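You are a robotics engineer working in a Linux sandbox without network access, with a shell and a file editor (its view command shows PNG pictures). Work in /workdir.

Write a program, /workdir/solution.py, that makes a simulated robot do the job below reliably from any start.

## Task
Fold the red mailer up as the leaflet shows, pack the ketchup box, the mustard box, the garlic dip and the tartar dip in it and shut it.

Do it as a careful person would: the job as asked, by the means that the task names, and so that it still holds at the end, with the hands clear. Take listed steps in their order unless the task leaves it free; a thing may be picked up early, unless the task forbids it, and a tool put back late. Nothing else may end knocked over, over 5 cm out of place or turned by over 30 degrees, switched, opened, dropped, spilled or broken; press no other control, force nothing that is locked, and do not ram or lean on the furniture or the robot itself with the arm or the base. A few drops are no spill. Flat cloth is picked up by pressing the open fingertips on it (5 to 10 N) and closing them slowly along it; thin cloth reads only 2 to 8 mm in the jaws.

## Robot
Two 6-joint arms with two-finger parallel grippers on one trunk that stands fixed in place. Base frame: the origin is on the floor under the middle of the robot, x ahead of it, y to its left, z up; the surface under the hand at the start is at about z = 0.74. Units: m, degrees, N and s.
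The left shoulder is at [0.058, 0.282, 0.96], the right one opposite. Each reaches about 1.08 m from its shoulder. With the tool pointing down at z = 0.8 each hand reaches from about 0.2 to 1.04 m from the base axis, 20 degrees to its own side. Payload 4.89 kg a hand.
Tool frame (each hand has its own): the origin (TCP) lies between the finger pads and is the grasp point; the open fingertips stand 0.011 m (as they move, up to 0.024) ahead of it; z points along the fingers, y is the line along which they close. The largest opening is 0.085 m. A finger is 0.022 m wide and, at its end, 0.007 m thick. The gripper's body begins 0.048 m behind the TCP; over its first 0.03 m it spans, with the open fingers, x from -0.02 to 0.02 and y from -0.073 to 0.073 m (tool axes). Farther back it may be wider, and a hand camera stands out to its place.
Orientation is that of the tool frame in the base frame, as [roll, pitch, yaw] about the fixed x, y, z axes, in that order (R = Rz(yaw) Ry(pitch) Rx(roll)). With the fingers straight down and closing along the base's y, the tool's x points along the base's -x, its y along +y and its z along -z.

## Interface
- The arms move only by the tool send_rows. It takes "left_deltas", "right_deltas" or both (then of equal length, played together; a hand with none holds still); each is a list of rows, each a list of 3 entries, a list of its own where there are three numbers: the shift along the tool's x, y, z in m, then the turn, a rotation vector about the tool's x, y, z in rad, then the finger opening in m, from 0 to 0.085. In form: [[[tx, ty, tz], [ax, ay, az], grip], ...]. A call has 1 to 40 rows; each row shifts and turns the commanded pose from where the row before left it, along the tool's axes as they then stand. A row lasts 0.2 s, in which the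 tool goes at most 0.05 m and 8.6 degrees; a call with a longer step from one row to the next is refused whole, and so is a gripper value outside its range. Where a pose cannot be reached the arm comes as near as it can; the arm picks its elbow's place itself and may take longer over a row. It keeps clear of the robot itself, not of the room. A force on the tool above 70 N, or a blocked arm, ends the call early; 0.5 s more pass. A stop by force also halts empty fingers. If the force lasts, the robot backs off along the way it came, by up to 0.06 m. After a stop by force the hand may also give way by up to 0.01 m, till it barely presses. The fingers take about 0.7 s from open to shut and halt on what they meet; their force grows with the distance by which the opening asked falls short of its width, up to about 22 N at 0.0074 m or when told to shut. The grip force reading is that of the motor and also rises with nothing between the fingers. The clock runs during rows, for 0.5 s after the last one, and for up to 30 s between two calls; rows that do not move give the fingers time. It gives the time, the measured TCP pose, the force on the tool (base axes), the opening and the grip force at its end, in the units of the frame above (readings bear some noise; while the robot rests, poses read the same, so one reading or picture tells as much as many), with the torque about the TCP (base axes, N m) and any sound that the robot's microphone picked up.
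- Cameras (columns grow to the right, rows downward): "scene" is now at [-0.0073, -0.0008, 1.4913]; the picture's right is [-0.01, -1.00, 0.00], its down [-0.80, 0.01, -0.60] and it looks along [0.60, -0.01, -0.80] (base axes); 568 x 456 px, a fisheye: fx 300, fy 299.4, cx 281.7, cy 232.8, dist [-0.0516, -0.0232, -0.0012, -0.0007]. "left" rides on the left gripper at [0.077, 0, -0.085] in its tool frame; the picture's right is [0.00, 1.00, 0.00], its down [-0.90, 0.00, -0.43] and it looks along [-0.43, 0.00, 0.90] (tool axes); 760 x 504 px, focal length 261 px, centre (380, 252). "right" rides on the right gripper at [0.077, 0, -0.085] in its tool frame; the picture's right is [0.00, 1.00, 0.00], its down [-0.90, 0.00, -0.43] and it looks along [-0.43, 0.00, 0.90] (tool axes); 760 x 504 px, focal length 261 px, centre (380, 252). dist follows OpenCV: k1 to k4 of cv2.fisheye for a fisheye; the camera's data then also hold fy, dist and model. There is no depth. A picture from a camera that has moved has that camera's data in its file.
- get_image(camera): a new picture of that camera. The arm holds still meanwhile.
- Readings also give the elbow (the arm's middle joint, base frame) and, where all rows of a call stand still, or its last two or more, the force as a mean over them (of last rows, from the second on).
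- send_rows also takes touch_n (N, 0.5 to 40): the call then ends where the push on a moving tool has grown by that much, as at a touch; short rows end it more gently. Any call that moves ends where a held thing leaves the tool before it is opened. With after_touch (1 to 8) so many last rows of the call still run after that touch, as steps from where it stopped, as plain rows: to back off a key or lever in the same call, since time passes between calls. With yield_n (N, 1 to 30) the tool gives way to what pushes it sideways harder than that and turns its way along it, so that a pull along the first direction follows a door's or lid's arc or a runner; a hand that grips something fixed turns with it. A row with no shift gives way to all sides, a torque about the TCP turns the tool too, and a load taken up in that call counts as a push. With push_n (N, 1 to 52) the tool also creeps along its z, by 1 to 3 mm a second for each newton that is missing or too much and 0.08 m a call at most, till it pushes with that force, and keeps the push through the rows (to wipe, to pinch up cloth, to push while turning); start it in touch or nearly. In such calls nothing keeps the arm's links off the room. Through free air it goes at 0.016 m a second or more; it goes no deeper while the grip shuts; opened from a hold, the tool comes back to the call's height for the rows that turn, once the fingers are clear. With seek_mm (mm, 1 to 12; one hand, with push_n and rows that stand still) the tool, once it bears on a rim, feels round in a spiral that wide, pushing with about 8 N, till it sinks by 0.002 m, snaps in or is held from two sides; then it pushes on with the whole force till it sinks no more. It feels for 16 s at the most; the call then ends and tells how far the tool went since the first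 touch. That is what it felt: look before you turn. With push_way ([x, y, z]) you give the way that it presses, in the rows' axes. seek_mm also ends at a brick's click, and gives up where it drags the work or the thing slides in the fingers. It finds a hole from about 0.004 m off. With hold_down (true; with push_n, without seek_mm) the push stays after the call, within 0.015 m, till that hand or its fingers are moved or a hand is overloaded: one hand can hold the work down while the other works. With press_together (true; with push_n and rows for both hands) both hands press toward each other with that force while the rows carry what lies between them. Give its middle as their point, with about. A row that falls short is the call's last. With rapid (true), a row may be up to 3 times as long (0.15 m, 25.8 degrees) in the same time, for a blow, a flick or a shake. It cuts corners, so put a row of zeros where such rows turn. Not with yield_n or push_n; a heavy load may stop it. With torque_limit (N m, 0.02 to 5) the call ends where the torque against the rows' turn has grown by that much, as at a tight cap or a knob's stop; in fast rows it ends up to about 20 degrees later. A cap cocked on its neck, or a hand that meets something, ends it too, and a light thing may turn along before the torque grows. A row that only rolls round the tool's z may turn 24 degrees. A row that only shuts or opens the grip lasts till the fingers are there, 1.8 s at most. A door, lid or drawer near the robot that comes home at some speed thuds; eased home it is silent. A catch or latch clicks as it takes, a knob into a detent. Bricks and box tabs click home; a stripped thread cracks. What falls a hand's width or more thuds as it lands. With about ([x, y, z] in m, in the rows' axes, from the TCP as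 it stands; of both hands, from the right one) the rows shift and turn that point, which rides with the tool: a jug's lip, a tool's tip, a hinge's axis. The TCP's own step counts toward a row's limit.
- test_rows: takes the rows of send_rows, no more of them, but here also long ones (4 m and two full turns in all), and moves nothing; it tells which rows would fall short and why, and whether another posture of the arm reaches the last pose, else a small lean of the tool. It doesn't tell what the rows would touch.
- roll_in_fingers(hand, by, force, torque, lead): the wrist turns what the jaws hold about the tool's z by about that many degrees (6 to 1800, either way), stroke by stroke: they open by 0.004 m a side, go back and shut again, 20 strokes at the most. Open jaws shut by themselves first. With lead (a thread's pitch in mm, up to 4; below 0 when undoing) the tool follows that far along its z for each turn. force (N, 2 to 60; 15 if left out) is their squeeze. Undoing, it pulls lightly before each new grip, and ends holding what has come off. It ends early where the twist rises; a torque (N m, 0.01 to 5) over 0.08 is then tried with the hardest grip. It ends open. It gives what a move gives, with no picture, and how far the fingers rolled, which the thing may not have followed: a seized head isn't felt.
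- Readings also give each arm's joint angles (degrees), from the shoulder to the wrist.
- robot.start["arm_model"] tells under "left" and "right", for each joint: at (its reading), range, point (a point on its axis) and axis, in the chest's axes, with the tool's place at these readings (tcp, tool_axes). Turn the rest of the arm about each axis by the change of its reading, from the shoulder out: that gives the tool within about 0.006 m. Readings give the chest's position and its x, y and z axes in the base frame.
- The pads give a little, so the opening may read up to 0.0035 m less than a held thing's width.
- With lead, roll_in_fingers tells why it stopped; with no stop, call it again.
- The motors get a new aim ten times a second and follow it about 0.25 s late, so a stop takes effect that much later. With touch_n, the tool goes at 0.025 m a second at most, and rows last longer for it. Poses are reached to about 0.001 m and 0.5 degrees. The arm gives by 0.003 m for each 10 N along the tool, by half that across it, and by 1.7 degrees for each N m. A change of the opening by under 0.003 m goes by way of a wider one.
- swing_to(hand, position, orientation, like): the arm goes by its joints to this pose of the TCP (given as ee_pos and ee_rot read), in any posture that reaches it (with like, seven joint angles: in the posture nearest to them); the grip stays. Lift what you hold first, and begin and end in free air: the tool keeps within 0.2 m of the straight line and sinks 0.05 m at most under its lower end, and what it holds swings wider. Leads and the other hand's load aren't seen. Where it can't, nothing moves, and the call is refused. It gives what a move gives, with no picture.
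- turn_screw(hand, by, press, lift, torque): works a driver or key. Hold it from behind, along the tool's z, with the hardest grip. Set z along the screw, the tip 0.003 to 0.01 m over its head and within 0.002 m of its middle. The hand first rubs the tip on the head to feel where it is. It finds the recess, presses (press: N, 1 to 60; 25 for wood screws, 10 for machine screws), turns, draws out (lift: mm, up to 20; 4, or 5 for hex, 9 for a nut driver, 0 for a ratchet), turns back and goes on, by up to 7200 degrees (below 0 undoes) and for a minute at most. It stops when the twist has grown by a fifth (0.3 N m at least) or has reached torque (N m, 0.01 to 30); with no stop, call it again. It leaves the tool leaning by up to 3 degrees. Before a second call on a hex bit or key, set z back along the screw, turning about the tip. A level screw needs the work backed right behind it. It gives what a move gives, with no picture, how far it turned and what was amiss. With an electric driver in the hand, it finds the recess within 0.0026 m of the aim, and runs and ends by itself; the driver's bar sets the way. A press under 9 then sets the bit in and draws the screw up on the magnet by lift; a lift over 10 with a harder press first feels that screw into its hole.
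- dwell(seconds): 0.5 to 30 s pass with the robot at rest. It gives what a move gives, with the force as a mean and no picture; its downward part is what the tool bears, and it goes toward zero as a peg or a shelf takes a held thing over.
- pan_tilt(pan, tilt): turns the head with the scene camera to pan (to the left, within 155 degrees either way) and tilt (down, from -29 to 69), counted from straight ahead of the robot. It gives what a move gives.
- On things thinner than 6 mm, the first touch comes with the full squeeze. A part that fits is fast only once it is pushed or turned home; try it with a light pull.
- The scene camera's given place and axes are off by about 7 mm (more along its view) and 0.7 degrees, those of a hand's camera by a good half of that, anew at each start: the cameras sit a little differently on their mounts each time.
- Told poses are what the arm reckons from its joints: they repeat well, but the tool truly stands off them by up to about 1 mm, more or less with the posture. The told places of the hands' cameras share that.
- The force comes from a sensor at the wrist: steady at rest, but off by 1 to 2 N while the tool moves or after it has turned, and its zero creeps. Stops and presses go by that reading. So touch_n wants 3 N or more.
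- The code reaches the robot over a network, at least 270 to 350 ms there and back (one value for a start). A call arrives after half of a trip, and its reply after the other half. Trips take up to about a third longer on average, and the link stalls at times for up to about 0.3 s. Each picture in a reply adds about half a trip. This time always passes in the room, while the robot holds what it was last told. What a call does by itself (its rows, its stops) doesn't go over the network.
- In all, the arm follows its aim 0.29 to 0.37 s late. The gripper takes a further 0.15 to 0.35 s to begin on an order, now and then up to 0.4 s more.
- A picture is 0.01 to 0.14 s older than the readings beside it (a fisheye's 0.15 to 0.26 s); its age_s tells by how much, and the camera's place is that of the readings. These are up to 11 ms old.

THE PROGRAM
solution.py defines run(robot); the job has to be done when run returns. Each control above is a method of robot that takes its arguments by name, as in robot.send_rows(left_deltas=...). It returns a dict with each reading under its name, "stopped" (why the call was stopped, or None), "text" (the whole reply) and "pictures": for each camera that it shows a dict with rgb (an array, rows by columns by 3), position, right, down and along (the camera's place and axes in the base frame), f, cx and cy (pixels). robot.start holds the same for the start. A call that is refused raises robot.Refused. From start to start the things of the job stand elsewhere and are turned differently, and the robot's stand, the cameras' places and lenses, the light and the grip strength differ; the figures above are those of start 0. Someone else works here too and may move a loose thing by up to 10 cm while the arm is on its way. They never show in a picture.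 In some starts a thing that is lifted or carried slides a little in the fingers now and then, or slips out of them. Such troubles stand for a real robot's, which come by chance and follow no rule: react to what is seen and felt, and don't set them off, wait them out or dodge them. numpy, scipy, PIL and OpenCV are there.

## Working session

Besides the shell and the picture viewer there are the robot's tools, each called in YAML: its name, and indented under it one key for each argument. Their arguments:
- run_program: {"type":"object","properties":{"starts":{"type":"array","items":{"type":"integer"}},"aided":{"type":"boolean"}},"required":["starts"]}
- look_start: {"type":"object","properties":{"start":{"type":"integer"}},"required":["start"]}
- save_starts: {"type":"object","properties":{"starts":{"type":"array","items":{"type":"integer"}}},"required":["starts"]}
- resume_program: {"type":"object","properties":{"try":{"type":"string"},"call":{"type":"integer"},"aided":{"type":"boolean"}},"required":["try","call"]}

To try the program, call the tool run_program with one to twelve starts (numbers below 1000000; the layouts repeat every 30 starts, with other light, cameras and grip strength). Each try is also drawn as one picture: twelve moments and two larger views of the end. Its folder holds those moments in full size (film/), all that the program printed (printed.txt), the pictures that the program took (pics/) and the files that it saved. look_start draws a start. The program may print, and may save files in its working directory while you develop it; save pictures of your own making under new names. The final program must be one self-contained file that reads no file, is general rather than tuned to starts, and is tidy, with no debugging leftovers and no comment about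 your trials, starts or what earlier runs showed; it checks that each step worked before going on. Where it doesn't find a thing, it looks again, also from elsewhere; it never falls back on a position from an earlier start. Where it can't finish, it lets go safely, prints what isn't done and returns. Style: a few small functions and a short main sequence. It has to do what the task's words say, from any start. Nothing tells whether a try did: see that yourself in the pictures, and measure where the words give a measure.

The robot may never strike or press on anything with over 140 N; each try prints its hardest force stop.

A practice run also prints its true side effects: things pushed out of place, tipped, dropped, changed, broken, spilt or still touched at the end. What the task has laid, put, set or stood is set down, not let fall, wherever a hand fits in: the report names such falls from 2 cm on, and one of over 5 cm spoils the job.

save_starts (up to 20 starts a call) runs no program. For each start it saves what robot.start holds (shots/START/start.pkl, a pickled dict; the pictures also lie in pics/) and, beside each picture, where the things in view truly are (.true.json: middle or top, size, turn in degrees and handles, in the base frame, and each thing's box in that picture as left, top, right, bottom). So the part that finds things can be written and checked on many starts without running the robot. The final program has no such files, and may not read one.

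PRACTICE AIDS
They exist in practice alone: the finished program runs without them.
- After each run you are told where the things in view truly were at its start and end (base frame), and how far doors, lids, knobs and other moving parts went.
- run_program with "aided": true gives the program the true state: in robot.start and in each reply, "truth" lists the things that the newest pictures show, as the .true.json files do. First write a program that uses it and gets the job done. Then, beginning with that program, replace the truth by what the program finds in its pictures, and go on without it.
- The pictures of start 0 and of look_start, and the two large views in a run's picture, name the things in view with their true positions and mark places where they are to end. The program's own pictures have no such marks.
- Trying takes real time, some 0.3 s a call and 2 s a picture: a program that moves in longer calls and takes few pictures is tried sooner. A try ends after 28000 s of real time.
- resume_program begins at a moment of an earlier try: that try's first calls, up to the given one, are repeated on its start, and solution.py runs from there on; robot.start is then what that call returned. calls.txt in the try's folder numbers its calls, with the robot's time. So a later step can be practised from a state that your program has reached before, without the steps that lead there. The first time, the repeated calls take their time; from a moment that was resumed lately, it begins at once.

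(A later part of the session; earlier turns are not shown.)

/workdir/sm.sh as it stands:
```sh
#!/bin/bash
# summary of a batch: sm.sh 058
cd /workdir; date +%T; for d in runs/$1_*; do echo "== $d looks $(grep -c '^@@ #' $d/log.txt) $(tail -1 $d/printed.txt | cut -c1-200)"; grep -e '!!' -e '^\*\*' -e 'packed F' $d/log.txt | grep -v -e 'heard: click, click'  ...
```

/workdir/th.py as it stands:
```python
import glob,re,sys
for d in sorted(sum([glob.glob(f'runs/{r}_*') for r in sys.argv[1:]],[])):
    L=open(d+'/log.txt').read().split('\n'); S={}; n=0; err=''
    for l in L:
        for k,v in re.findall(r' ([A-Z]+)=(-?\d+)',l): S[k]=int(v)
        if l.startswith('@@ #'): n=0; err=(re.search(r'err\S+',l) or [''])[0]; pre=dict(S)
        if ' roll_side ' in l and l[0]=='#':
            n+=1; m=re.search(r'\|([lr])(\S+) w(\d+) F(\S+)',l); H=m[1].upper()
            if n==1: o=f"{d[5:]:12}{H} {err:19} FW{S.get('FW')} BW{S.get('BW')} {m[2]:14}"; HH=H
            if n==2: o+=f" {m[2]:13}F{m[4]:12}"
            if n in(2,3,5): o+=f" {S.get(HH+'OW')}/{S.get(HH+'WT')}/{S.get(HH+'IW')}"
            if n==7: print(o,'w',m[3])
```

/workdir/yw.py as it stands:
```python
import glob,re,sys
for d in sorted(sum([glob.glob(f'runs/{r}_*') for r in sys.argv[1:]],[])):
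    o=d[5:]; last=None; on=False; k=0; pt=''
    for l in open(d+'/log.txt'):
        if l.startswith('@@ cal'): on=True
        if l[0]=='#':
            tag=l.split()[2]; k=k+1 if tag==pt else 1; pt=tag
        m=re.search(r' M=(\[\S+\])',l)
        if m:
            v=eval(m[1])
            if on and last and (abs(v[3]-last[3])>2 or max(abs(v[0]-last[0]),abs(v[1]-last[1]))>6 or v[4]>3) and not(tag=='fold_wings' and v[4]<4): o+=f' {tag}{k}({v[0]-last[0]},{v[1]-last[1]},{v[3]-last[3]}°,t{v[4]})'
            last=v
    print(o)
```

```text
truly, at the end (base frame, m): red mailer middle [0.608, 0.228, 0.741], turned -92.0 degrees; red mailer right wall top middle [0.604, 0.123, 0.811], turned to 88.0 degrees (shut 90.0, open 0.0); red mailer left wall top middle [0.612, 0.333, 0.811], turned to 84.8 degrees (shut 90.0, open 0.0); red mailer right front ear middle [0.565, 0.124, 0.777], turned to 89.6 degrees (shut 90.0, open 0.0); red mailer left front ear middle [0.573, 0.334, 0.777], turned to 89.6 degrees (shut 90.0, open 0.0); red mailer right lid wing middle [0.611, 0.13, 0.783], turned to 89.1 degrees (shut 90.0, open 0.0); red mailer right outer wall middle [0.604, 0.119, 0.776], turned to 89.6 degrees (shut 90.0, open 0.0); red mailer left lid wing middle [0.618, 0.325, 0.783], turned to 89.1 degrees (shut 90.0, open 0.0); red mailer left outer wall middle [0.612, 0.336, 0.776], turned to 89.6 degrees (shut 90.0, open 0.0); red mailer right inner wall middle [0.604, 0.127, 0.777], turned to 91.4 degrees (shut 90.0, open 0.0); red mailer left inner wall middle [0.611, 0.329, 0.777], turned to 94.6 degrees (shut 90.0, open 0.0); red mailer lid middle [0.616, 0.228, 0.809], turned to 96.0 degrees (shut 90.0, open 0.0); red mailer tuck flap middle [0.548, 0.23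, 0.778], turned to 82.8 degrees (shut 90.0, open 0.0); red mailer front wall middle [0.539, 0.23, 0.776], turned to 85.9 degrees (shut 90.0, open 0.0); red mailer back wall middle [0.677, 0.225, 0.776], turned to 84.8 degrees (shut 90.0, open 0.0); mailer leaflet middle [0.734, -0.22, 0.873], turned -84.0 degrees
truly, parts that move: red mailer right back ear turns from 90 (shut) to 0 (open) degrees: 0 at the start, -28.7 to 156.9 on the way, 89.6 at the end; red mailer right lid wing turns from 90 (shut) to 0 (open) degrees: 0 at the start, 0 to 91.6 on the way, 89.1 at the end; red mailer right wall top turns from 90 (shut) to 0 (open) degrees: 0 at the start, -2.9 to 89.3 on the way, 88 at the end; red mailer right outer wall turns from 90 (shut) to 0 (open) degrees: 0 at the start, -0.1 to 91.5 on the way, 89.6 at the end; red mailer right inner wall turns from 90 (shut) to 0 (open) degrees: 0 at the start, 0 to 111.5 on the way, 91.4 at the end; red mailer back wall turns from 90 (shut) to 0 (open) degrees: -0 at the start, -0 to 149.8 on the way, 84.8 at the end; red mailer lid turns from 90 (shut) to 0 (open) degrees: 0 at the start, -38.2 to 96 on the way, 96 at the end; red mailer tuck flap turns from 90 (shut) to 0 (open) degrees: -0 at the start, -0 to 98.7 on the way, 82.8 at the end
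The mailer is folded, packed and shut.

start 45: the program ran to its end; ended at 829 s after 413 calls; force stops 0; side effects: none; picture: runs/077_start45/film.png
truly, at the start (base frame, m): red mailer middle [0.524, 0.152, 0.741], turned -122.0 degrees; ketchup box middle [0.496, -0.338, 0.758], turned -141.0 degrees; red mailer inside top [0.527, 0.149, 0.743], turned -122.0 degrees; mustard box middle [0.451, -0.265, 0.758], turned -141.0 degrees; garlic dip middle [0.603, -0.255, 0.758], turned 129.0 degrees; tartar dip middle [0.551, -0.189, 0.758], turned 129.0 degrees; sampler tray middle [0.522, -0.266, 0.748], turned 129.0 degrees; red mailer back wall middle [0.61, 0.098, 0.741], turned to -0.0 degrees (shut 90.0, open 0.0); red mailer front wall middle [0.438, 0.205, 0.741], turned to 0.0 degrees (shut 90.0, open 0.0); red mailer left outer wall middle [0.599, 0.273, 0.741], turned to 0.0 degrees (shut 90.0, open 0.0); red mailer right outer wall middle [0.448, 0.03, 0.741], turned to 0.0 degrees (shut 90.0, open 0.0); red mailer left back ear middle [0.68, 0.214, 0.741], turned to 0.0 degrees (shut 90.0, open 0.0); red mailer right back ear middle [0.537, -0.016, 0.741], turned to 0.0 degrees (shut 90.0, open 0.0); red mailer lid middle [0.694, 0.046, 0.741], turned to 0.0 degrees (shut 90.0, open 0.0); red mailer left front ear middle [0.51, 0.319, 0.741], turned to -0.0 degrees (shut 90.0, open 0.0); red mailer left wall top middle [0.619, 0.305, 0.741], turned to 0.0 degrees (shut 90.0, open 0.0)
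truly, at the end (base frame, m): red mailer middle [0.607, 0.246, 0.741], turned -93.0 degrees; red mailer right wall top middle [0.602, 0.141, 0.811], turned to 86.4 degrees (shut 90.0, open 0.0); red mailer left wall top middle [0.612, 0.351, 0.811], turned to 83.8 degrees (shut 90.0, open 0.0); red mailer right front ear middle [0.562, 0.143, 0.777], turned to 89.5 degrees (shut 90.0, open 0.0); red mailer left front ear middle [0.572, 0.353, 0.777], turned to 89.5 degrees (shut 90.0, open 0.0); red mailer right lid wing middle [0.61, 0.148, 0.783], turned to 88.7 degrees (shut 90.0, open 0.0); red mailer right outer wall middle [0.602, 0.137, 0.776], turned to 89.6 degrees (shut 90.0, open 0.0); red mailer right inner wall middle [0.602, 0.144, 0.777], turned to 93.4 degrees (shut 90.0, open 0.0); red mailer left lid wing middle [0.619, 0.343, 0.783], turned to 89.1 degrees (shut 90.0, open 0.0); red mailer left outer wall middle [0.612, 0.354, 0.776], turned to 89.6 degrees (shut 90.0, open 0.0); red mailer left inner wall middle [0.612, 0.347, 0.777], turned to 95.6 degrees (shut 90.0, open 0.0); red mailer lid middle [0.615, 0.245, 0.809], turned to 96.2 degrees (shut 90.0, open 0.0); red mailer tuck flap middle [0.547, 0.249, 0.777], turned to 82.5 degrees (shut 90.0, open 0.0); red mailer front wall middle [0.537, 0.249, 0.776], turned to 84.7 degrees (shut 90.0, open 0.0); red mailer back wall middle [0.676, 0.243, 0.776], turned to 84.7 degrees (shut 90.0, open 0.0); sampler tray middle [0.522, -0.266, 0.748], turned 129.0 degrees
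truly, parts that move: red mailer back wall turns from 90 (shut) to 0 (open) degrees: -0 at the start, -0 to 148.9 on the way, 84.7 at the end; red mailer front wall turns from 90 (shut) to 0 (open) degrees: 0 at the start, 0 to 161.2 on the way, 84.7 at the end; red mailer left outer wall turns from 90 (shut) to 0 (open) degrees: 0 at the start, -0.1 to 90.2 on the way, 89.6 at the end; red mailer right outer wall turns from 90 (shut) to 0 (open) degrees: 0 at the start, -0.1 to 91.5 on the way, 89.6 at the end; red mailer left back ear turns from 90 (shut) to 0 (open) degrees: 0 at the start, -29.9 to 157.6 on the way, 89.5 at the end; red mailer right back ear turns from 90 (shut) to 0 (open) degrees: 0 at the start, -21.5 to 157.5 on the way, 89.5 at the end; red mailer lid turns from 90 (shut) to 0 (open) degrees: 0 at the start, -37 to 96.2 on the way, 96.2 at the end; red mailer left front ear turns from 90 (shut) to 0 (open) degrees: -0 at the start, -76.9 to 161.4 on the way, 89.5 at the end
The mailer is folded, packed and shut.

start 47: the program ran to its end; ended at 764 s after 373 calls; force stops 1, the hardest at 70 N; side effects: none; picture: runs/077_start47/film.png
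truly, at the start (base frame, m): red mailer middle [0.44, 0.235, 0.741], turned -104.0 degrees; ketchup box middle [0.348, -0.18, 0.758], turned 116.0 degrees; red mailer inside top [0.444, 0.234, 0.743], turned -104.0 degrees; mustard box middle [0.429, -0.153, 0.758], turned 116.0 degrees; garlic dip middle [0.404, -0.303, 0.758], turned 26.0 degrees; tartar dip middle [0.48, -0.267, 0.758], turned 26.0 degrees; mailer leaflet middle [0.771, -0.254, 0.873], turned -94.0 degrees; red mailer back wall middle [0.539, 0.212, 0.741], turned to -0.0 degrees (shut 90.0, open 0.0); red mailer left back ear middle [0.569, 0.343, 0.741], turned to 0.0 degrees (shut 90.0, open 0.0); red mailer lid middle [0.635, 0.188, 0.741], turned to 0.0 degrees (shut 90.0, open 0.0); red mailer left lid wing middle [0.665, 0.308, 0.741], turned to 0.0 degrees (shut 90.0, open 0.0); teal t-shirt middle [0.462, -0.569, 0.784], its own corners (two of the hem, then the upper outer ends) [[0.473, -0.638, 0.741], [0.469, -0.428, 0.749], [0.523, -0.515, 0.741], [0.512, -0.554, 0.741]], the middle of its top edge [0.534, -0.499, 0.741], 14% lying open; red mailer left outer wall middle [0.474, 0.374, 0.741], turned to 0.0 degrees (shut 90.0, open 0.0); red mailer right back ear middle [0.506, 0.081, 0.741], turned to 0.0 degrees (shut 90.0, open 0.0); red mailer left wall top middle [0.483, 0.411, 0.741], turned to 0.0 degrees (shut 90.0, open 0.0); red mailer right lid wing middle [0.607, 0.069, 0.741], turned to 0.0 degrees (shut 90.0, open 0.0)
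truly, at the end (base frame, m): red mailer middle [0.612, 0.23, 0.741], turned -93.0 degrees; red mailer right wall top middle [0.606, 0.125, 0.811], turned to 87.3 degrees (shut 90.0, open 0.0); red mailer left wall top middle [0.617, 0.335, 0.811], turned to 87.6 degrees (shut 90.0, open 0.0); red mailer left front ear middle [0.578, 0.337, 0.777], turned to 89.5 degrees (shut 90.0, open 0.0); red mailer right front ear middle [0.567, 0.127, 0.777], turned to 89.5 degrees (shut 90.0, open 0.0); red mailer right lid wing middle [0.614, 0.132, 0.784], turned to 89.1 degrees (shut 90.0, open 0.0); red mailer left lid wing middle [0.624, 0.327, 0.784], turned to 89.1 degrees (shut 90.0, open 0.0); red mailer left outer wall middle [0.618, 0.339, 0.776], turned to 89.6 degrees (shut 90.0, open 0.0); red mailer right outer wall middle [0.606, 0.122, 0.776], turned to 89.6 degrees (shut 90.0, open 0.0); red mailer right inner wall middle [0.607, 0.129, 0.777], turned to 92.1 degrees (shut 90.0, open 0.0); red mailer left inner wall middle [0.617, 0.331, 0.777], turned to 91.9 degrees (shut 90.0, open 0.0); red mailer lid middle [0.62, 0.23, 0.81], turned to 95.9 degrees (shut 90.0, open 0.0); red mailer tuck flap middle [0.552, 0.233, 0.778], turned to 82.8 degrees (shut 90.0, open 0.0); red mailer front wall middle [0.542, 0.234, 0.776], turned to 85.0 degrees (shut 90.0, open 0.0); red mailer back wall middle [0.681, 0.226, 0.776], turned to 84.7 degrees (shut 90.0, open 0.0); sampler tray middle [0.412, -0.222, 0.748], turned 26.0 degrees
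truly, parts that move: red mailer back wall turns from 90 (shut) to 0 (open) degrees: -0 at the start, -0 to 150 on the way, 84.7 at the end; red mailer left back ear turns from 90 (shut) to 0 (open) degrees: 0 at the start, -34.2 to 158.9 on the way, 89.6 at the end; red mailer lid turns from 90 (shut) to 0 (open) degrees: 0 at the start, -37.1 to 95.9 on the way, 95.9 at the end; red mailer left lid wing turns from 90 (shut) to 0 (open) degrees: 0 at the start, 0 to 92.6 on the way, 89.1 at the end; red mailer left outer wall turns from 90 (shut) to 0 (open) degrees: 0 at the start, -0.1 to 90.3 on the way, 89.6 at the end; red mailer right back ear turns from 90 (shut) to 0 (open) degrees: 0 at the start, -27.3 to 154.2 on the way, 89.6 at the end; red mailer left wall top turns from 90 (shut) to 0 (open) degrees: 0 at the start, -2.7 to 90.3 on the way, 87.6 at the end; red mailer right lid wing turns from 90 (shut) to 0 (open) degrees: 0 at the start, -0.1 to 91.6 on the way, 89.1 at the end
The mailer is folded, packed and shut.

start 48: the program ran to its end; ended at 735 s after 356 calls; force stops 0; side effects: none; picture: runs/077_start48/film.png
truly, at the start (base frame, m): red mailer middle [0.482, 0.154, 0.741], turned -96.0 degrees; ketchup box middle [0.666, -0.324, 0.758], turned -77.0 degrees; red mailer inside top [0.486, 0.153, 0.743], turned -96.0 degrees; mustard box middle [0.581, -0.333, 0.758], turned -77.0 degrees; garlic dip middle [0.639, -0.192, 0.758], turned -167.0 degrees; tartar dip middle [0.557, -0.21, 0.758], turned -167.0 degrees; red mailer lid middle [0.682, 0.131, 0.741], turned to 0.0 degrees (shut 90.0, open 0.0); red mailer back wall middle [0.583, 0.142, 0.741], turned to -0.0 degrees (shut 90.0, open 0.0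); red mailer left lid wing middle [0.696, 0.253, 0.741], turned to 0.0 degrees (shut 90.0, open 0.0); red mailer tuck flap middle [0.777, 0.12, 0.741], turned to -0.0 degrees (shut 90.0, open 0.0); red mailer left back ear middle [0.597, 0.276, 0.741], turned to 0.0 degrees (shut 90.0, open 0.0); red mailer right lid wing middle [0.669, 0.009, 0.741], turned to 0.0 degrees (shut 90.0, open 0.0); red mailer right back ear middle [0.566, 0.008, 0.741], turned to 0.0 degrees (shut 90.0, open 0.0); sampler tray middle [0.613, -0.269, 0.748], turned -167.0 degrees; red mailer left outer wall middle [0.498, 0.296, 0.741], turned to 0.0 degrees (shut 90.0, open 0.0); red mailer left wall top middle [0.503, 0.333, 0.741], turned to 0.0 degrees (shut 90.0, open 0.0)
truly, at the end (base frame, m): red mailer middle [0.612, 0.215, 0.741], turned -92.0 degrees; red mailer left wall top middle [0.615, 0.321, 0.811], turned to 88.0 degrees (shut 90.0, open 0.0); red mailer right wall top middle [0.608, 0.11, 0.811], turned to 88.0 degrees (shut 90.0, open 0.0); red mailer left front ear middle [0.576, 0.322, 0.777], turned to 89.5 degrees (shut 90.0, open 0.0); red mailer right front ear middle [0.569, 0.112, 0.777], turned to 89.5 degrees (shut 90.0, open 0.0); red mailer left lid wing middle [0.622, 0.313, 0.783], turned to 89.1 degrees (shut 90.0, open 0.0); red mailer right lid wing middle [0.616, 0.118, 0.783], turned to 89.1 degrees (shut 90.0, open 0.0); red mailer left outer wall middle [0.615, 0.324, 0.776], turned to 89.6 degrees (shut 90.0, open 0.0); red mailer right outer wall middle [0.608, 0.107, 0.776], turned to 89.6 degrees (shut 90.0, open 0.0); red mailer left inner wall middle [0.615, 0.317, 0.777], turned to 91.4 degrees (shut 90.0, open 0.0); red mailer right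 inner wall middle [0.609, 0.114, 0.777], turned to 91.4 degrees (shut 90.0, open 0.0); red mailer lid middle [0.62, 0.215, 0.809], turned to 96.2 degrees (shut 90.0, open 0.0); red mailer tuck flap middle [0.552, 0.217, 0.777], turned to 82.6 degrees (shut 90.0, open 0.0); red mailer front wall middle [0.543, 0.218, 0.776], turned to 85.5 degrees (shut 90.0, open 0.0); red mailer back wall middle [0.681, 0.213, 0.776], turned to 84.7 degrees (shut 90.0, open 0.0); sampler tray middle [0.613, -0.269, 0.748], turned -167.0 degrees
truly, parts that move: red mailer lid turns from 90 (shut) to 0 (open) degrees: 0 at the start, -37.3 to 96.2 on the way, 96.2 at the end; red mailer back wall turns from 90 (shut) to 0 (open) degrees: -0 at the start, -0 to 149.4 on the way, 84.7 at the end; red mailer left lid wing turns from 90 (shut) to 0 (open) degrees: 0 at the start, -0.1 to 91.9 on the way, 89.1 at the end; red mailer tuck flap turns from 90 (shut) to 0 (open) degrees: -0 at the start, -0 to 97.7 on the way, 82.6 at the end; red mailer left back ear turns from 90 (shut) to 0 (open) degrees: 0 at the start, -32 to 160.1 on the way, 89.6 at the end; red mailer right lid wing turns from 90 (shut) to 0 (open) degrees: 0 at the start, 0 to 92.1 on the way, 89.1 at the end; red mailer right back ear turns from 90 (shut) to 0 (open) degrees: 0 at the start, -32 to 155.5 on the way, 89.6 at the end; red mailer left outer wall turns from 90 (shut) to 0 (open) degrees: 0 at the start, -0.1 to 90.1 on the way, 89.6 at the end
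The mailer is folded, packed and shut.

start 49: the program ran to its end; ended at 815 s after 389 calls; force stops 0; side effects: none; picture: runs/077_start49/film.png
truly, at the start (base frame, m): red mailer middle [0.467, 0.237, 0.741], turned -106.0 degrees; ketchup box middle [0.462, -0.159, 0.758], turned 166.0 degrees; red mailer inside top [0.471, 0.236, 0.743], turned -106.0 degrees; mustard box middle [0.492, -0.079, 0.758], turned 166.0 degrees; garlic dip middle [0.592, -0.193, 0.758], turned 76.0 degrees; tartar dip middle [0.612, -0.111, 0.758], turned 76.0 degrees; red mailer left back ear middle [0.6, 0.34, 0.741], turned to 0.0 degrees (shut 90.0, open 0.0); red mailer left outer wall middle [0.507, 0.375, 0.741], turned to 0.0 degrees (shut 90.0, open 0.0); red mailer left wall top middle [0.517, 0.411, 0.741], turned to 0.0 degrees (shut 90.0, open 0.0); red mailer left inner wall middle [0.527, 0.447, 0.741], turned to 0.0 degrees (shut 90.0, open 0.0); red mailer left lid wing middle [0.695, 0.3, 0.741], turned to 0.0 degrees (shut 90.0, open 0.0); red mailer back wall middle [0.564, 0.209, 0.741], turned to -0.0 degrees (shut 90.0, open 0.0); red mailer lid middle [0.66, 0.182, 0.741], turned to 0.0 degrees (shut 90.0, open 0.0); red mailer left front ear middle [0.408, 0.395, 0.741], turned to -0.0 degrees (shut 90.0, open 0.0); mailer leaflet middle [0.818, -0.167, 0.873], turned -87.0 degrees; red mailer front wall middle [0.37, 0.265, 0.741], turned to 0.0 degrees (shut 90.0, open 0.0)
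truly, at the end (base frame, m): red mailer middle [0.608, 0.318, 0.741], turned -94.0 degrees; red mailer left wall top middle [0.615, 0.423, 0.811], turned to 83.9 degrees (shut 90.0, open 0.0); red mailer right wall top middle [0.601, 0.213, 0.811], turned to 87.5 degrees (shut 90.0, open 0.0); red mailer left front ear middle [0.575, 0.425, 0.777], turned to 89.5 degrees (shut 90.0, open 0.0); red mailer right front ear middle [0.562, 0.215, 0.777], turned to 89.5 degrees (shut 90.0, open 0.0); red mailer left lid wing middle [0.622, 0.414, 0.783], turned to 89.1 degrees (shut 90.0, open 0.0); red mailer right lid wing middle [0.609, 0.22, 0.783], turned to 89.0 degrees (shut 90.0, open 0.0); red mailer left outer wall middle [0.615, 0.426, 0.776], turned to 89.6 degrees (shut 90.0, open 0.0); red mailer right outer wall middle [0.601, 0.209, 0.776], turned to 89.6 degrees (shut 90.0, open 0.0); red mailer left inner wall middle [0.614, 0.419, 0.777], turned to 95.5 degrees (shut 90.0, open 0.0); red mailer right inner wall middle [0.602, 0.216, 0.777], turned to 92.0 degrees (shut 90.0, open 0.0); red mailer lid middle [0.616, 0.317, 0.809], turned to 96.4 degrees (shut 90.0, open 0.0); red mailer tuck flap middle [0.548, 0.321, 0.777], turned to 82.3 degrees (shut 90.0, open 0.0); red mailer front wall middle [0.538, 0.322, 0.776], turned to 84.8 degrees (shut 90.0, open 0.0); red mailer back wall middle [0.678, 0.313, 0.776], turned to 84.6 degrees (shut 90.0, open 0.0); sampler tray middle [0.534, -0.135, 0.748], turned 76.0 degrees
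truly, parts that move: red mailer left back ear turns from 90 (shut) to 0 (open) degrees: 0 at the start, -31.5 to 159 on the way, 89.6 at the end; red mailer left outer wall turns from 90 (shut) to 0 (open) degrees: 0 at the start, -0.1 to 90 on the way, 89.6 at the end; red mailer left wall top turns from 90 (shut) to 0 (open) degrees: 0 at the start, -2.4 to 91.7 on the way, 83.9 at the end; red mailer left inner wall turns from 90 (shut) to 0 (open) degrees: 0 at the start, 0 to 110.5 on the way, 95.5 at the end; red mailer left lid wing turns from 90 (shut) to 0 (open) degrees: 0 at the start, 0 to 92.2 on the way, 89.1 at the end; red mailer back wall turns from 90 (shut) to 0 (open) degrees: -0 at the start, -0 to 149.2 on the way, 84.6 at the end; red mailer lid turns from 90 (shut) to 0 (open) degrees: 0 at the start, -37.4 to 96.4 on the way, 96.4 at the end; red mailer left front ear turns from 90 (shut) to 0 (open) degrees: -0 at the start, -75.9 to 160.7 on the way, 89.5 at the end
The mailer is folded, packed and shut.
```

```bash
cd /workdir && ./sm.sh 077; python3 th.py 077 | cut -c1-14,34-; python3 yw.py 077
```

```text
04:49:16
== runs/077_start34 looks 23 The mailer is folded, packed and shut.
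== runs/077_start36 looks 23 The mailer is folded, packed and shut.
== runs/077_start37 looks 25 The mailer is folded, packed and shut.
** #258 pack FAILED it has been moved
packed False mustard box
** #349 confirm FAILED the mailer has been moved
** #349 fold_wings FAILED the mailer has been moved
== runs/077_start39 looks 22 Not done: packing the sauces, shutting the mailer (pack tartar dip: the mailer has been moved).
** #311 confirm FAILED the mailer has been moved
** #317 pack FAILED the mailer has been moved
packed False tartar dip
** #337 confirm FAILED the mailer has been moved
** #343 pack FAILED the mailer has been moved
packed False tartar dip
** #363 confirm FAILED the mailer has been moved
** #369 pack FAILED the mailer has been moved
packed False tartar dip
== runs/077_start41 looks 23 The mailer is folded, packed and shut.
== runs/077_start42 looks 23 The mailer is folded, packed and shut.
== runs/077_start45 looks 27 The mailer is folded, packed and shut.
#200 440s roll_side |l[0,51,28] w0 F[1,0,-2] !!stopped in row 4 (right hand): the held thing left the tool M=[553,226,742,0,0] RBE=89 RFE=90 RIW=86 ROW=89
** #200 roll_side FAILED row 1 steps farther than a row can; nothing moved
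** #308 pack FAILED it has been moved
packed False garlic dip
** #361 confirm FAILED the mailer has been moved
** #361 fold_wings FAILED the mailer has been moved
** #368 confirm FAILED the mailer has been moved
** #368 fold_wings FAILED the mailer has been moved
== runs/077_start47 looks 23 The mailer is folded, packed and shut.
#157 352s roll_side |l[6,105,7] w9 F[3,1,2] !!stopped in row 1 (left hand): the force on the tool passed its limit at 70 N  LIW=90 LWT=90
** #157 roll_side FAILED stopped in row 1 (left hand): the force on the tool passed its limit at 70 N (the readings are from after the stop); the commanded pose is now the measured one
== runs/077_start48 looks 23 The mailer is folded, packed and shut.
== runs/077_start49 looks 25 The mailer is folded, packed and shut.
#307 654s pack |r[4,-194,63] w0 F[0,0,0] !!stopped in row 16 (right hand): the held thing left the tool tar=[491,55,750,78,0]
** #307 pack FAILED stopped in row 16 (right hand): the held thing left the tool; the commanded pose is now the measured one
packed False tartar dip
** #321 pack FAILED it has been moved
packed False tartar dip
077_start34 L  FW88 BW87 [0,114,83]     [1,95,72]    F[-4,-1,22]   86/86/32 46/44/37 88/80/62 w 13
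077_start34 R  FW86 BW83 [1,-113,83]    [1,-93,73]   F[-1,0,16]    90/84/47 47/42/42 88/73/69 w 11
077_start36 L  FW83 BW83 [0,114,83]     [1,95,72]    F[-4,-2,20]   89/81/56 47/41/42 88/71/70 w 13
077_start36 R  FW83 BW83 [-1,-114,83]   [0,-95,73]   F[0,1,16]     88/74/49 47/37/41 90/66/73 w 12
077_start37 L  FW86 BW84 [0,114,82]     [0,96,71]    F[-4,-1,20]   89/92/50 47/47/42 89/76/66 w 13
077_start37 R  FW86 BW84 [-1,-114,83]   [-1,-94,71]  F[-3,-1,15]   90/85/54 46/42/42 88/73/68 w 14
077_start39 L  FW83 BW84 [0,114,82]     [1,95,72]    F[-5,-3,25]   90/80/50 47/40/42 88/70/72 w 13
077_start39 R  FW83 BW84 [0,-113,84]    [1,-93,73]   F[-2,-1,16]   89/71/51 47/35/41 90/64/75 w 9
077_start41 L  FW84 BW86 [-1,114,82]    [0,97,73]    F[-5,0,27]    91/80/34 47/41/34 88/76/67 w 12
077_start41 R  FW84 BW84 [-1,-113,84]   [0,-95,74]   F[-2,-1,20]   92/64/46 49/31/41 90/58/80 w 9
077_start42 L  FW88 BW86 [-1,114,84]    [0,95,71]    F[-3,0,18]    88/90/52 46/46/43 88/76/66 w 12
077_start42 R  FW86 BW83 [0,-114,82]    [1,-96,74]   F[-5,-4,24]   92/71/30 48/35/36 89/65/77 w 9
077_start45 L  FW85 BW85 [0,114,84]     [1,95,71]    F[-4,-2,18]   88/87/51 46/43/42 87/72/70 w 10
077_start45 R  FW85 BW85 [-1,-112,84]   [0,-93,72]   F[-3,0,16]    83/52/70 50/29/49 90/53/87 w 11
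077_start47 L  FW92 BW86 [0,113,82]     [0,95,73]    F[-6,2,29]    90/68/53 47/34/42 89/62/80 w 11
077_start47 R  FW86 BW84 [-1,-113,84]   [0,-94,73]   F[-2,-1,19]   88/72/47 46/37/41 89/66/74 w 9
077_start48 L  FW88 BW87 [1,113,82]     [2,96,71]    F[-3,0,22]    89/97/46 46/50/41 88/78/63 w 14
077_start48 R  FW86 BW84 [1,-115,82]    [1,-95,72]   F[-2,1,21]    90/84/48 47/42/42 88/73/69 w 13
077_start49 L  FW86 BW86 [0,114,84]     [1,96,71]    F[-1,-3,19]   88/92/48 47/47/41 87/77/65 w 13
077_start49 R  FW86 BW84 [-1,-114,83]   [0,-95,73]   F[0,2,16]     88/72/47 47/35/39 90/66/74 w 11
077_start34
077_start36
077_start37
077_start39
077_start41
077_start42
077_start45 recover2(0,13,0°,t0)
077_start47
077_start48
077_start49
```

```bash
cd /workdir && ls && cat mk.sh sm.sh && wc -l src/*.py && cat src/c_rig.py
```

```text
__pycache__
cal.py
dev
dev_ok049
dry.py
dry2.py
dry3.py
dry4.py
ed.py
lay.py
lg.sh
mk.sh
mont.py
pics
rect.py
rl.py
rs.py
runs
shots
sm.sh
solution.py
src
src_058
src_067
src_070
start0
th.py
top.py
vt.py
yw.py
#!/bin/bash
cd /workdir; cat src/*.py "$@" > solution.py; python3 -m py_compile solution.py; date +%T
#!/bin/bash
# summary of a batch: sm.sh 058
cd /workdir; date +%T; for d in runs/$1_*; do echo "== $d looks $(grep -c '^@@ #' $d/log.txt) $(tail -1 $d/printed.txt | cut -c1-200)"; grep -e '!!' -e '^\*\*' -e 'packed F' $d/log.txt | grep -v -e 'heard: click, click' | cut -c1-230 | head -${2:-12}; done
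  118 src/a_model.py
  131 src/b_see.py
  290 src/c_rig.py
  208 src/d_fold.py
  158 src/e_pack.py
   91 src/f_shut.py
   89 src/g_main.py
 1085 total


# ---------------------------------------------------------------- moving

@dataclass
class Tip:
    """A hand's pose: the point between its fingertips, its axes, its opening and whether it squeezes."""
    p: np.ndarray
    R: np.ndarray
    w: float = 0
    squeeze: bool = False

    def __add__(self, shift):
        return replace(self, p=np.add(self.p, shift))

    def back(self, by):
        return self + self.R[:, 2] * -by

    def lead(self):
        """How far the fingertips stand ahead of the TCP."""
        return np.sqrt(57.5 ** 2 - (self.w / 2 - 5.7) ** 2) - 33.5


def rotation_between(a, b):
    return Rotation.from_matrix(a.R.T @ b.R).as_rotvec()


def blend(a, b, t):
    return Tip(a.p + (b.p - a.p) * t, a.R @ cv2.Rodrigues(rotation_between(a, b) * t)[0], a.w + (b.w - a.w) * t, b.squeeze)


def row(a, b):
    opening = 0.0 if b.squeeze else float(np.clip(b.w, 0, 85)) / 1000
    return [(a.R.T @ (b.p - a.p) / 1000).tolist(), rotation_between(a, b).tolist(), opening]


class Rig:
    """The robot, with what it knows of the mailer. aim holds the commanded TCP poses in the base frame."""

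    def __init__(self, robot):
        self.robot, self.reply, self.mounts, self.clicks = robot, robot.start, {}, 0
        self.mailer = {'x': 0, 'y': 0, 'z': TABLE + 3, 'yaw': 0, **dict.fromkeys(CREASES, 0)}
        self.aim = {h: self.tcp(h) for h in HANDS}

    def learn(self, state):
        self.mailer = {k: state[k] for k in self.mailer}
        self.mounts.update({k: value for k, value in state.items() if k not in self.mailer})

    def frame(self):
        return turn(UP, self.mailer['yaw']), np.array([self.mailer['x'], self.mailer['y'], TABLE])

    def to_base(self, tip):
        R, origin = self.frame()
        return replace(tip, p=origin + R @ tip.p, R=R @ tip.R).back(tip.lead())

    def to_mailer(self, tcp):
        R, origin = self.frame()
        return replace(tcp, p=R.T @ (tcp.p - origin), R=R.T @ tcp.R).back(-tcp.lead())

    def tcp(self, h):
        R = Rotation.from_euler('xyz', self.reply[f'{h}_ee_rot'], degrees=True).as_matrix()
        return Tip(np.array(self.reply[f'{h}_ee_pos']) * 1000, R, min(self.reply[f'{h}_width'] * 1000, 85))

    def at(self, h):
        return self.to_mailer(self.aim[h])

    def measured(self, h):
        return self.to_mailer(self.tcp(h))

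    def force(self, h):
        return self.frame()[0].T @ self.reply[f'{h}_contact_force']

    def view(self, camera):
        return View(camera, self.robot.get_image(camera=camera)['pictures'][camera], self.mounts)

    def move(self, paths, speed=200, spin=40, touch=None):
        """Takes each hand through its poses, all in step. Tells whether a touch of that force ended it."""
        paths = {h: [path] if isinstance(path, Tip) else path for h, path in paths.items()}
        last, poses = self.aim, []
        for i in range(max(map(len, paths.values()))):
            goal = {h: self.to_base(path[min(i, len(path) - 1)]) for h, path in paths.items()}
            seconds = max(max(np.linalg.norm(goal[h].p - last[h].p) / speed, abs(goal[h].w - last[h].w) / 100,
                              np.degrees(np.linalg.norm(rotation_between(last[h], goal[h]))) / spin) for h in goal)
            n = int(seconds / 0.2 - 1e-6) + 1
            poses += [{h: blend(last[h], goal[h], (k + 1) / n) for h in goal} for k in range(n)]
            last = goal
        return self.send(poses, **({'touch_n': touch} if touch else {}))

    def send(self, poses, **options):
        for _ in range(20):
            part = [self.aim] + poses[:40]
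            rows = {f'{h}_deltas': [row(a[h], b[h]) for a, b in zip(part, part[1:])] for h in poses[0]}
            try:
                self.reply = self.robot.send_rows(**rows, **options)
            except self.robot.Refused as refusal:
                raise Failed(refusal) from None
            self.clicks += self.reply['text'].count('click')
            stop = self.reply['stopped'] or ('out of reach' in self.reply['text'] and 'out of reach')
            if stop:
                self.aim = {h: replace(self.tcp(h), w=a.w, squeeze=a.squeeze) for h, a in {**self.aim, **part[-1]}.items()}
                if 'as was asked' in stop:
                    return True
                # Card that slides off a pushing finger also counts as a held thing leaving.
                if 'held thing left' not in stop or any(a.squeeze and not self.holds(h) for h, a in self.aim.items()):
                    raise Failed(stop)
                poses = poses[int(re.search(r'row (\d+)', stop + ' row 1')[1]) - 1:]
            else:
                self.aim, poses = {**self.aim, **part[-1]}, poses[40:]
            if not poses:
                return False
        raise Failed('the move keeps stopping')

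    def reaches(self, h, path):
        poses = [self.aim[h], *map(self.to_base, path)]
        return 'short' not in self.robot.test_rows(**{f'{h}_deltas': [row(a, b) for a, b in zip(poses, poses[1:])]})['text']

    def grip(self, hands, w, squeeze=False):
        """Sets the opening with the arms at rest. A squeeze has to find something to hold."""
        self.send([{h: replace(self.aim[h], w=w, squeeze=squeeze) for h in hands}])
        for h in hands if squeeze else ():
            if not self.holds(h):
                raise Failed('the grip missed')
            self.aim[h].w = self.tcp(h).w

    def holds(self, h):
        return self.aim[h].squeeze and self.tcp(h).w > self.aim[h].w / 3


# ---------------------------------------------------------------- keeping track of the mailer

DOWN = axes(-UP, -U)
POSE_SLACK = {'x': 10, 'y': 10, 'yaw': 3}


def mount_slack(cameras):
    return {(c, i): size * (2 if c == 'scene' else 1) for c in cameras for i, size in enumerate((4, 4, 5, 0.4, 0.4, 0.4))}


def sweep(views, state, before, expected):
    """The likeliest angles of the creases that were to move. One that hardly shows stays as expected."""
    def merit(trial):
        return overlap(MAILER, views, trial) - 5 * sum(abs(trial[k] - a) for k, a in expected.items())

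    shares = np.linspace(0, 1.1, 12)
    state = max(({**state, **{k: before[k] + t * (a - before[k]) for k, a in expected.items()}} for t in shares), key=merit)
    for k, a in expected.items():
        state = max([state] + [{**state, k: angle} for angle in (before[k], *shares * a)], key=merit)
    return state


def read_mailer(views, before, expected):
    """The mailer's state in these views, after a step that should have brought some creases to the expected angles."""
    slack = {**POSE_SLACK, **{k: 2 if k in expected else 0.4 for k in CREASES if before[k] or k in expected}}

    def settle(guess):
        return fit(MAILER, views, sweep(views, fit(MAILER, views, guess, slack, (30, 24, 18, 14, 10, 7)), before, expected), slack)

    fits = [settle({**before, **expected})]
    if agreement(MAILER, views, fits[0]) < 0.7:
        fits += [settle(search(MAILER, views, guess, 130, guess['yaw'] + np.arange(-40, 41, 5)))
                 for guess in (before, {**before, **expected})]
    return max(fits, key=lambda s: agreement(MAILER, views, s))


def look(rig, expected=None):
    """Raises both hands beside the mailer and measures its place and its creases."""
    for height, spread in ((200, 170), (290, 150)):
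        corners = np.vstack([c for c, _ in MAILER.place({**rig.mailer, **(expected or {}), 'x': 0, 'y': 0, 'yaw': 0})])
        middle = (corners[:, 0].min() + corners[:, 0].max()) / 2
        rig.move({h: Tip(U * max(middle - 55, -50) + OUT[h] * spread + UP * height, DOWN, rig.aim[h].w) for h in HANDS})
        views = [rig.view(h) for h in HANDS]
        state = read_mailer(views, rig.mailer, expected or {})
        if agreement(MAILER, views, state) > 0.6:
            rig.mailer = state
            return views
    raise Failed('the mailer cannot be made out')


def confirm(rig, h):
    """A last glance from a hand that is about to touch: the mailer has to be where it was."""
    view = rig.view(h)
    state = fit(MAILER, [view], rig.mailer, POSE_SLACK, (14, 7, 4))
    if agreement(MAILER, [view], state) < 0.45 or max(abs(state[k] - rig.mailer[k]) for k in POSE_SLACK) > 5:
        raise Failed('the mailer has been moved')
    return view


def survey(rig):
    """Finds the flat blank anywhere on the table, and gives the views of all three cameras."""
    rig.mailer.update(x=0, y=0, yaw=0)
    for x, y, pan in ((480, 100, 12), (560, 220, 30), (420, -50, -10)):
        rig.move({h: [rig.at(h) + UP * max(0, 300 - rig.at(h).p[2]), Tip(OUT[h] * 230 + (x, y, 300), DOWN, 85)] for h in HANDS})
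        rig.robot.pan_tilt(pan=pan, tilt=55)
        views = [rig.view(c) for c in ('scene', *HANDS)]
        state = search(MAILER, views[:1], {**rig.mailer, 'x': 550, 'y': y}, 400, np.arange(0, 360, 6))
        state = fit(MAILER, views[:1], state, {'x': 30, 'y': 30, 'yaw': 10})
        state = fit(MAILER, views, state, {**POSE_SLACK, **mount_slack(v.name for v in views)}, (20, 14, 10, 7, 5, 3))
        if agreement(MAILER, views, state) > 0.7:
            rig.learn(state)
            return views
    raise Failed('the flat mailer is not in sight')


def calibrate(rig):
    """Learns how the cameras sit, from views of the flat blank with the wrists turned three ways."""
    views = []
    for camera in (-V, V, -U):
        rig.move({h: [Tip(U * 30 + OUT[h] * 150 + UP * 200, R, 85) for R in (DOWN, axes(-UP, camera))] for h in HANDS})
        views += [rig.view(h) for h in HANDS]
    views.append(rig.view('scene'))
    state = fit(MAILER, views, rig.mailer, {**POSE_SLACK, **mount_slack(v.name for v in views)}, (20, 14, 10, 7, 5, 3, 2, 2))
    if agreement(MAILER, views, state) < 0.85:
        raise Failed('the views of the blank disagree')
    rig.learn(state)


# ---------------------------------------------------------------- laying the blank out

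BALANCE = U * 70
CELL = 5
GROUND = np.stack(np.meshgrid(np.arange(0, 1200, CELL), np.arange(-700, 900, CELL), TABLE, indexing='ij'), -1)[:, :, 0]


def table_room(views, blank):
    """For each cell of GROUND, how far the bare table, or the blank on it, reaches to every side."""
    bare = np.zeros(GROUND.shape[:2], np.uint8)
    front = 0
    for view in views:
        pixels = view.project(GROUND)
        card = cv2.dilate(sample(view.silhouette(MAILER, blank), pixels, 0), np.ones((3, 3)))
        bare |= card | (sample(view.colour['wood'], pixels, -1) > 0)
        # The floor may have the table's colour, but the table's front edge shows as a step all across.
        light = np.log(np.dstack([sample(c, pixels, np.nan) for c in cv2.split(np.float32(view.camera['rgb']) + 6)]))
        light[cv2.dilate(card, np.ones((7, 7))) > 0] = np.nan
        stepped = (abs(light[2:] - light[:-2]).max(-1) > 0.2).sum(1) * CELL > 400
        front = max([front, *np.flatnonzero(stepped & (GROUND[1:-1, 0, 0] < blank['x'])) + 1])
    bare[:front + 1] = 0
    bare = cv2.medianBlur(bare, 5)
    return CELL * (cv2.distanceTransform(bare, cv2.DIST_L2, 3) - cv2.distanceTransform(1 - bare, cv2.DIST_L2, 3))


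def work_place(views, blank):
    """Where the blank, lid away from the robot, has bare table all round it and on its way there."""
    room = table_room(views, blank)
    rim = MAILER.rim({**blank, 'x': 0, 'y': 0, 'yaw': 0}, 25)[0] - BALANCE
    start = np.array([blank['x'], blank['y'], 0]) + turn(UP, blank['yaw']) @ BALANCE

    def crowding(points, margin):
        return np.max(margin - map_coordinates(room, ((points - GROUND[0, 0])[:, :2] / CELL).T, order=1), initial=0)

    def cost(place):
        way = np.vstack([start + t * (place + BALANCE - start) + rim @ turn(UP, blank['yaw'] * (1 - t)).T
                         for t in np.linspace(0.2, 1, 9)])
        fingers = place + np.array([(-160, -80, 0), (385, 0, 0), (0, 280, 0), (0, -280, 0), (130, -260, 0)])
        return crowding(way[way[:, 0] > place[0] - 100], 25) + 2 * crowding(fingers, 30) + np.linalg.norm(place - (460, 220, 0)) / 10

    # Far to the left, the right arm has little room between the left shoulder and the end of its reach.
    return min((np.array([x, y, 0]) for x in range(450, 571, 10) for y in range(150, 331, 10)
                if 450 + (y - 260) * 0.5 <= x <= 490 + (330 - y) * 1.2), key=cost)


def slide_blank(rig, goal, yaw):
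    """Cages the blank between shut fingertips in two opposite inside corners and slides its BALANCE to the goal."""
    frame, origin = rig.frame()
    shift, by = frame.T @ (goal - origin) * (1, 1, 0) - BALANCE, wrap(yaw - rig.mailer['yaw'])
    corner = max((U * u + V * v for u in (82.5, -82.5) for v in (181, -181)), key=lambda c: turn(UP, yaw - by / 2) @ c @ (1, 6, 0))
    apart = {h: turn(UP, by / 2) @ unit(corner) * OUT[h][1] for h in HANDS}
    # Tilted both ways, the fingertips glide on one corner and do not snag.
    cage = {h: Tip(corner * OUT[h][1] + UP * 1.2, leaning(apart[h], -10, apart[h]) @ turn(U, 7)) for h in HANDS}
    wide = {h: np.sign(corner) * OUT[h][1] * 9 for h in HANDS}
    rig.move({h: [cage[h] + wide[h] + UP * z for z in (120, 14)] for h in HANDS})
    confirm(rig, 'scene')
    rig.move({h: [cage[h] + wide[h], cage[h]] for h in HANDS}, speed=25)
    rig.move({h: [replace(cage[h], p=BALANCE + shift * t + turn(UP, by * t) @ (cage[h].p - BALANCE))
                  for t in np.linspace(0, 1, 16)] for h in HANDS}, speed=50)
    rig.move({h: [rig.at(h) + turn(UP, by) @ wide[h] + UP * z for z in (4, 120)] for h in HANDS})


def lay_out(rig):
    """Brings the flat blank to its work place."""
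    views = survey(rig)
    place, yaw = work_place(views, rig.mailer), rig.mailer['yaw']
    frame, origin = rig.frame()
    start = origin + frame @ BALANCE
    for t in np.linspace(0, 1, int(abs(yaw) / 56) + 2)[1:]:
        slide_blank(rig, start + t * (place + BALANCE - start), yaw * (1 - t))
        survey(rig)
    calibrate(rig)
    if np.hypot(rig.mailer['x'] - place[0], rig.mailer['y'] - place[1]) > 20 or abs(rig.mailer['yaw']) > 8:
        raise Failed('the blank did not follow the fingers')
```

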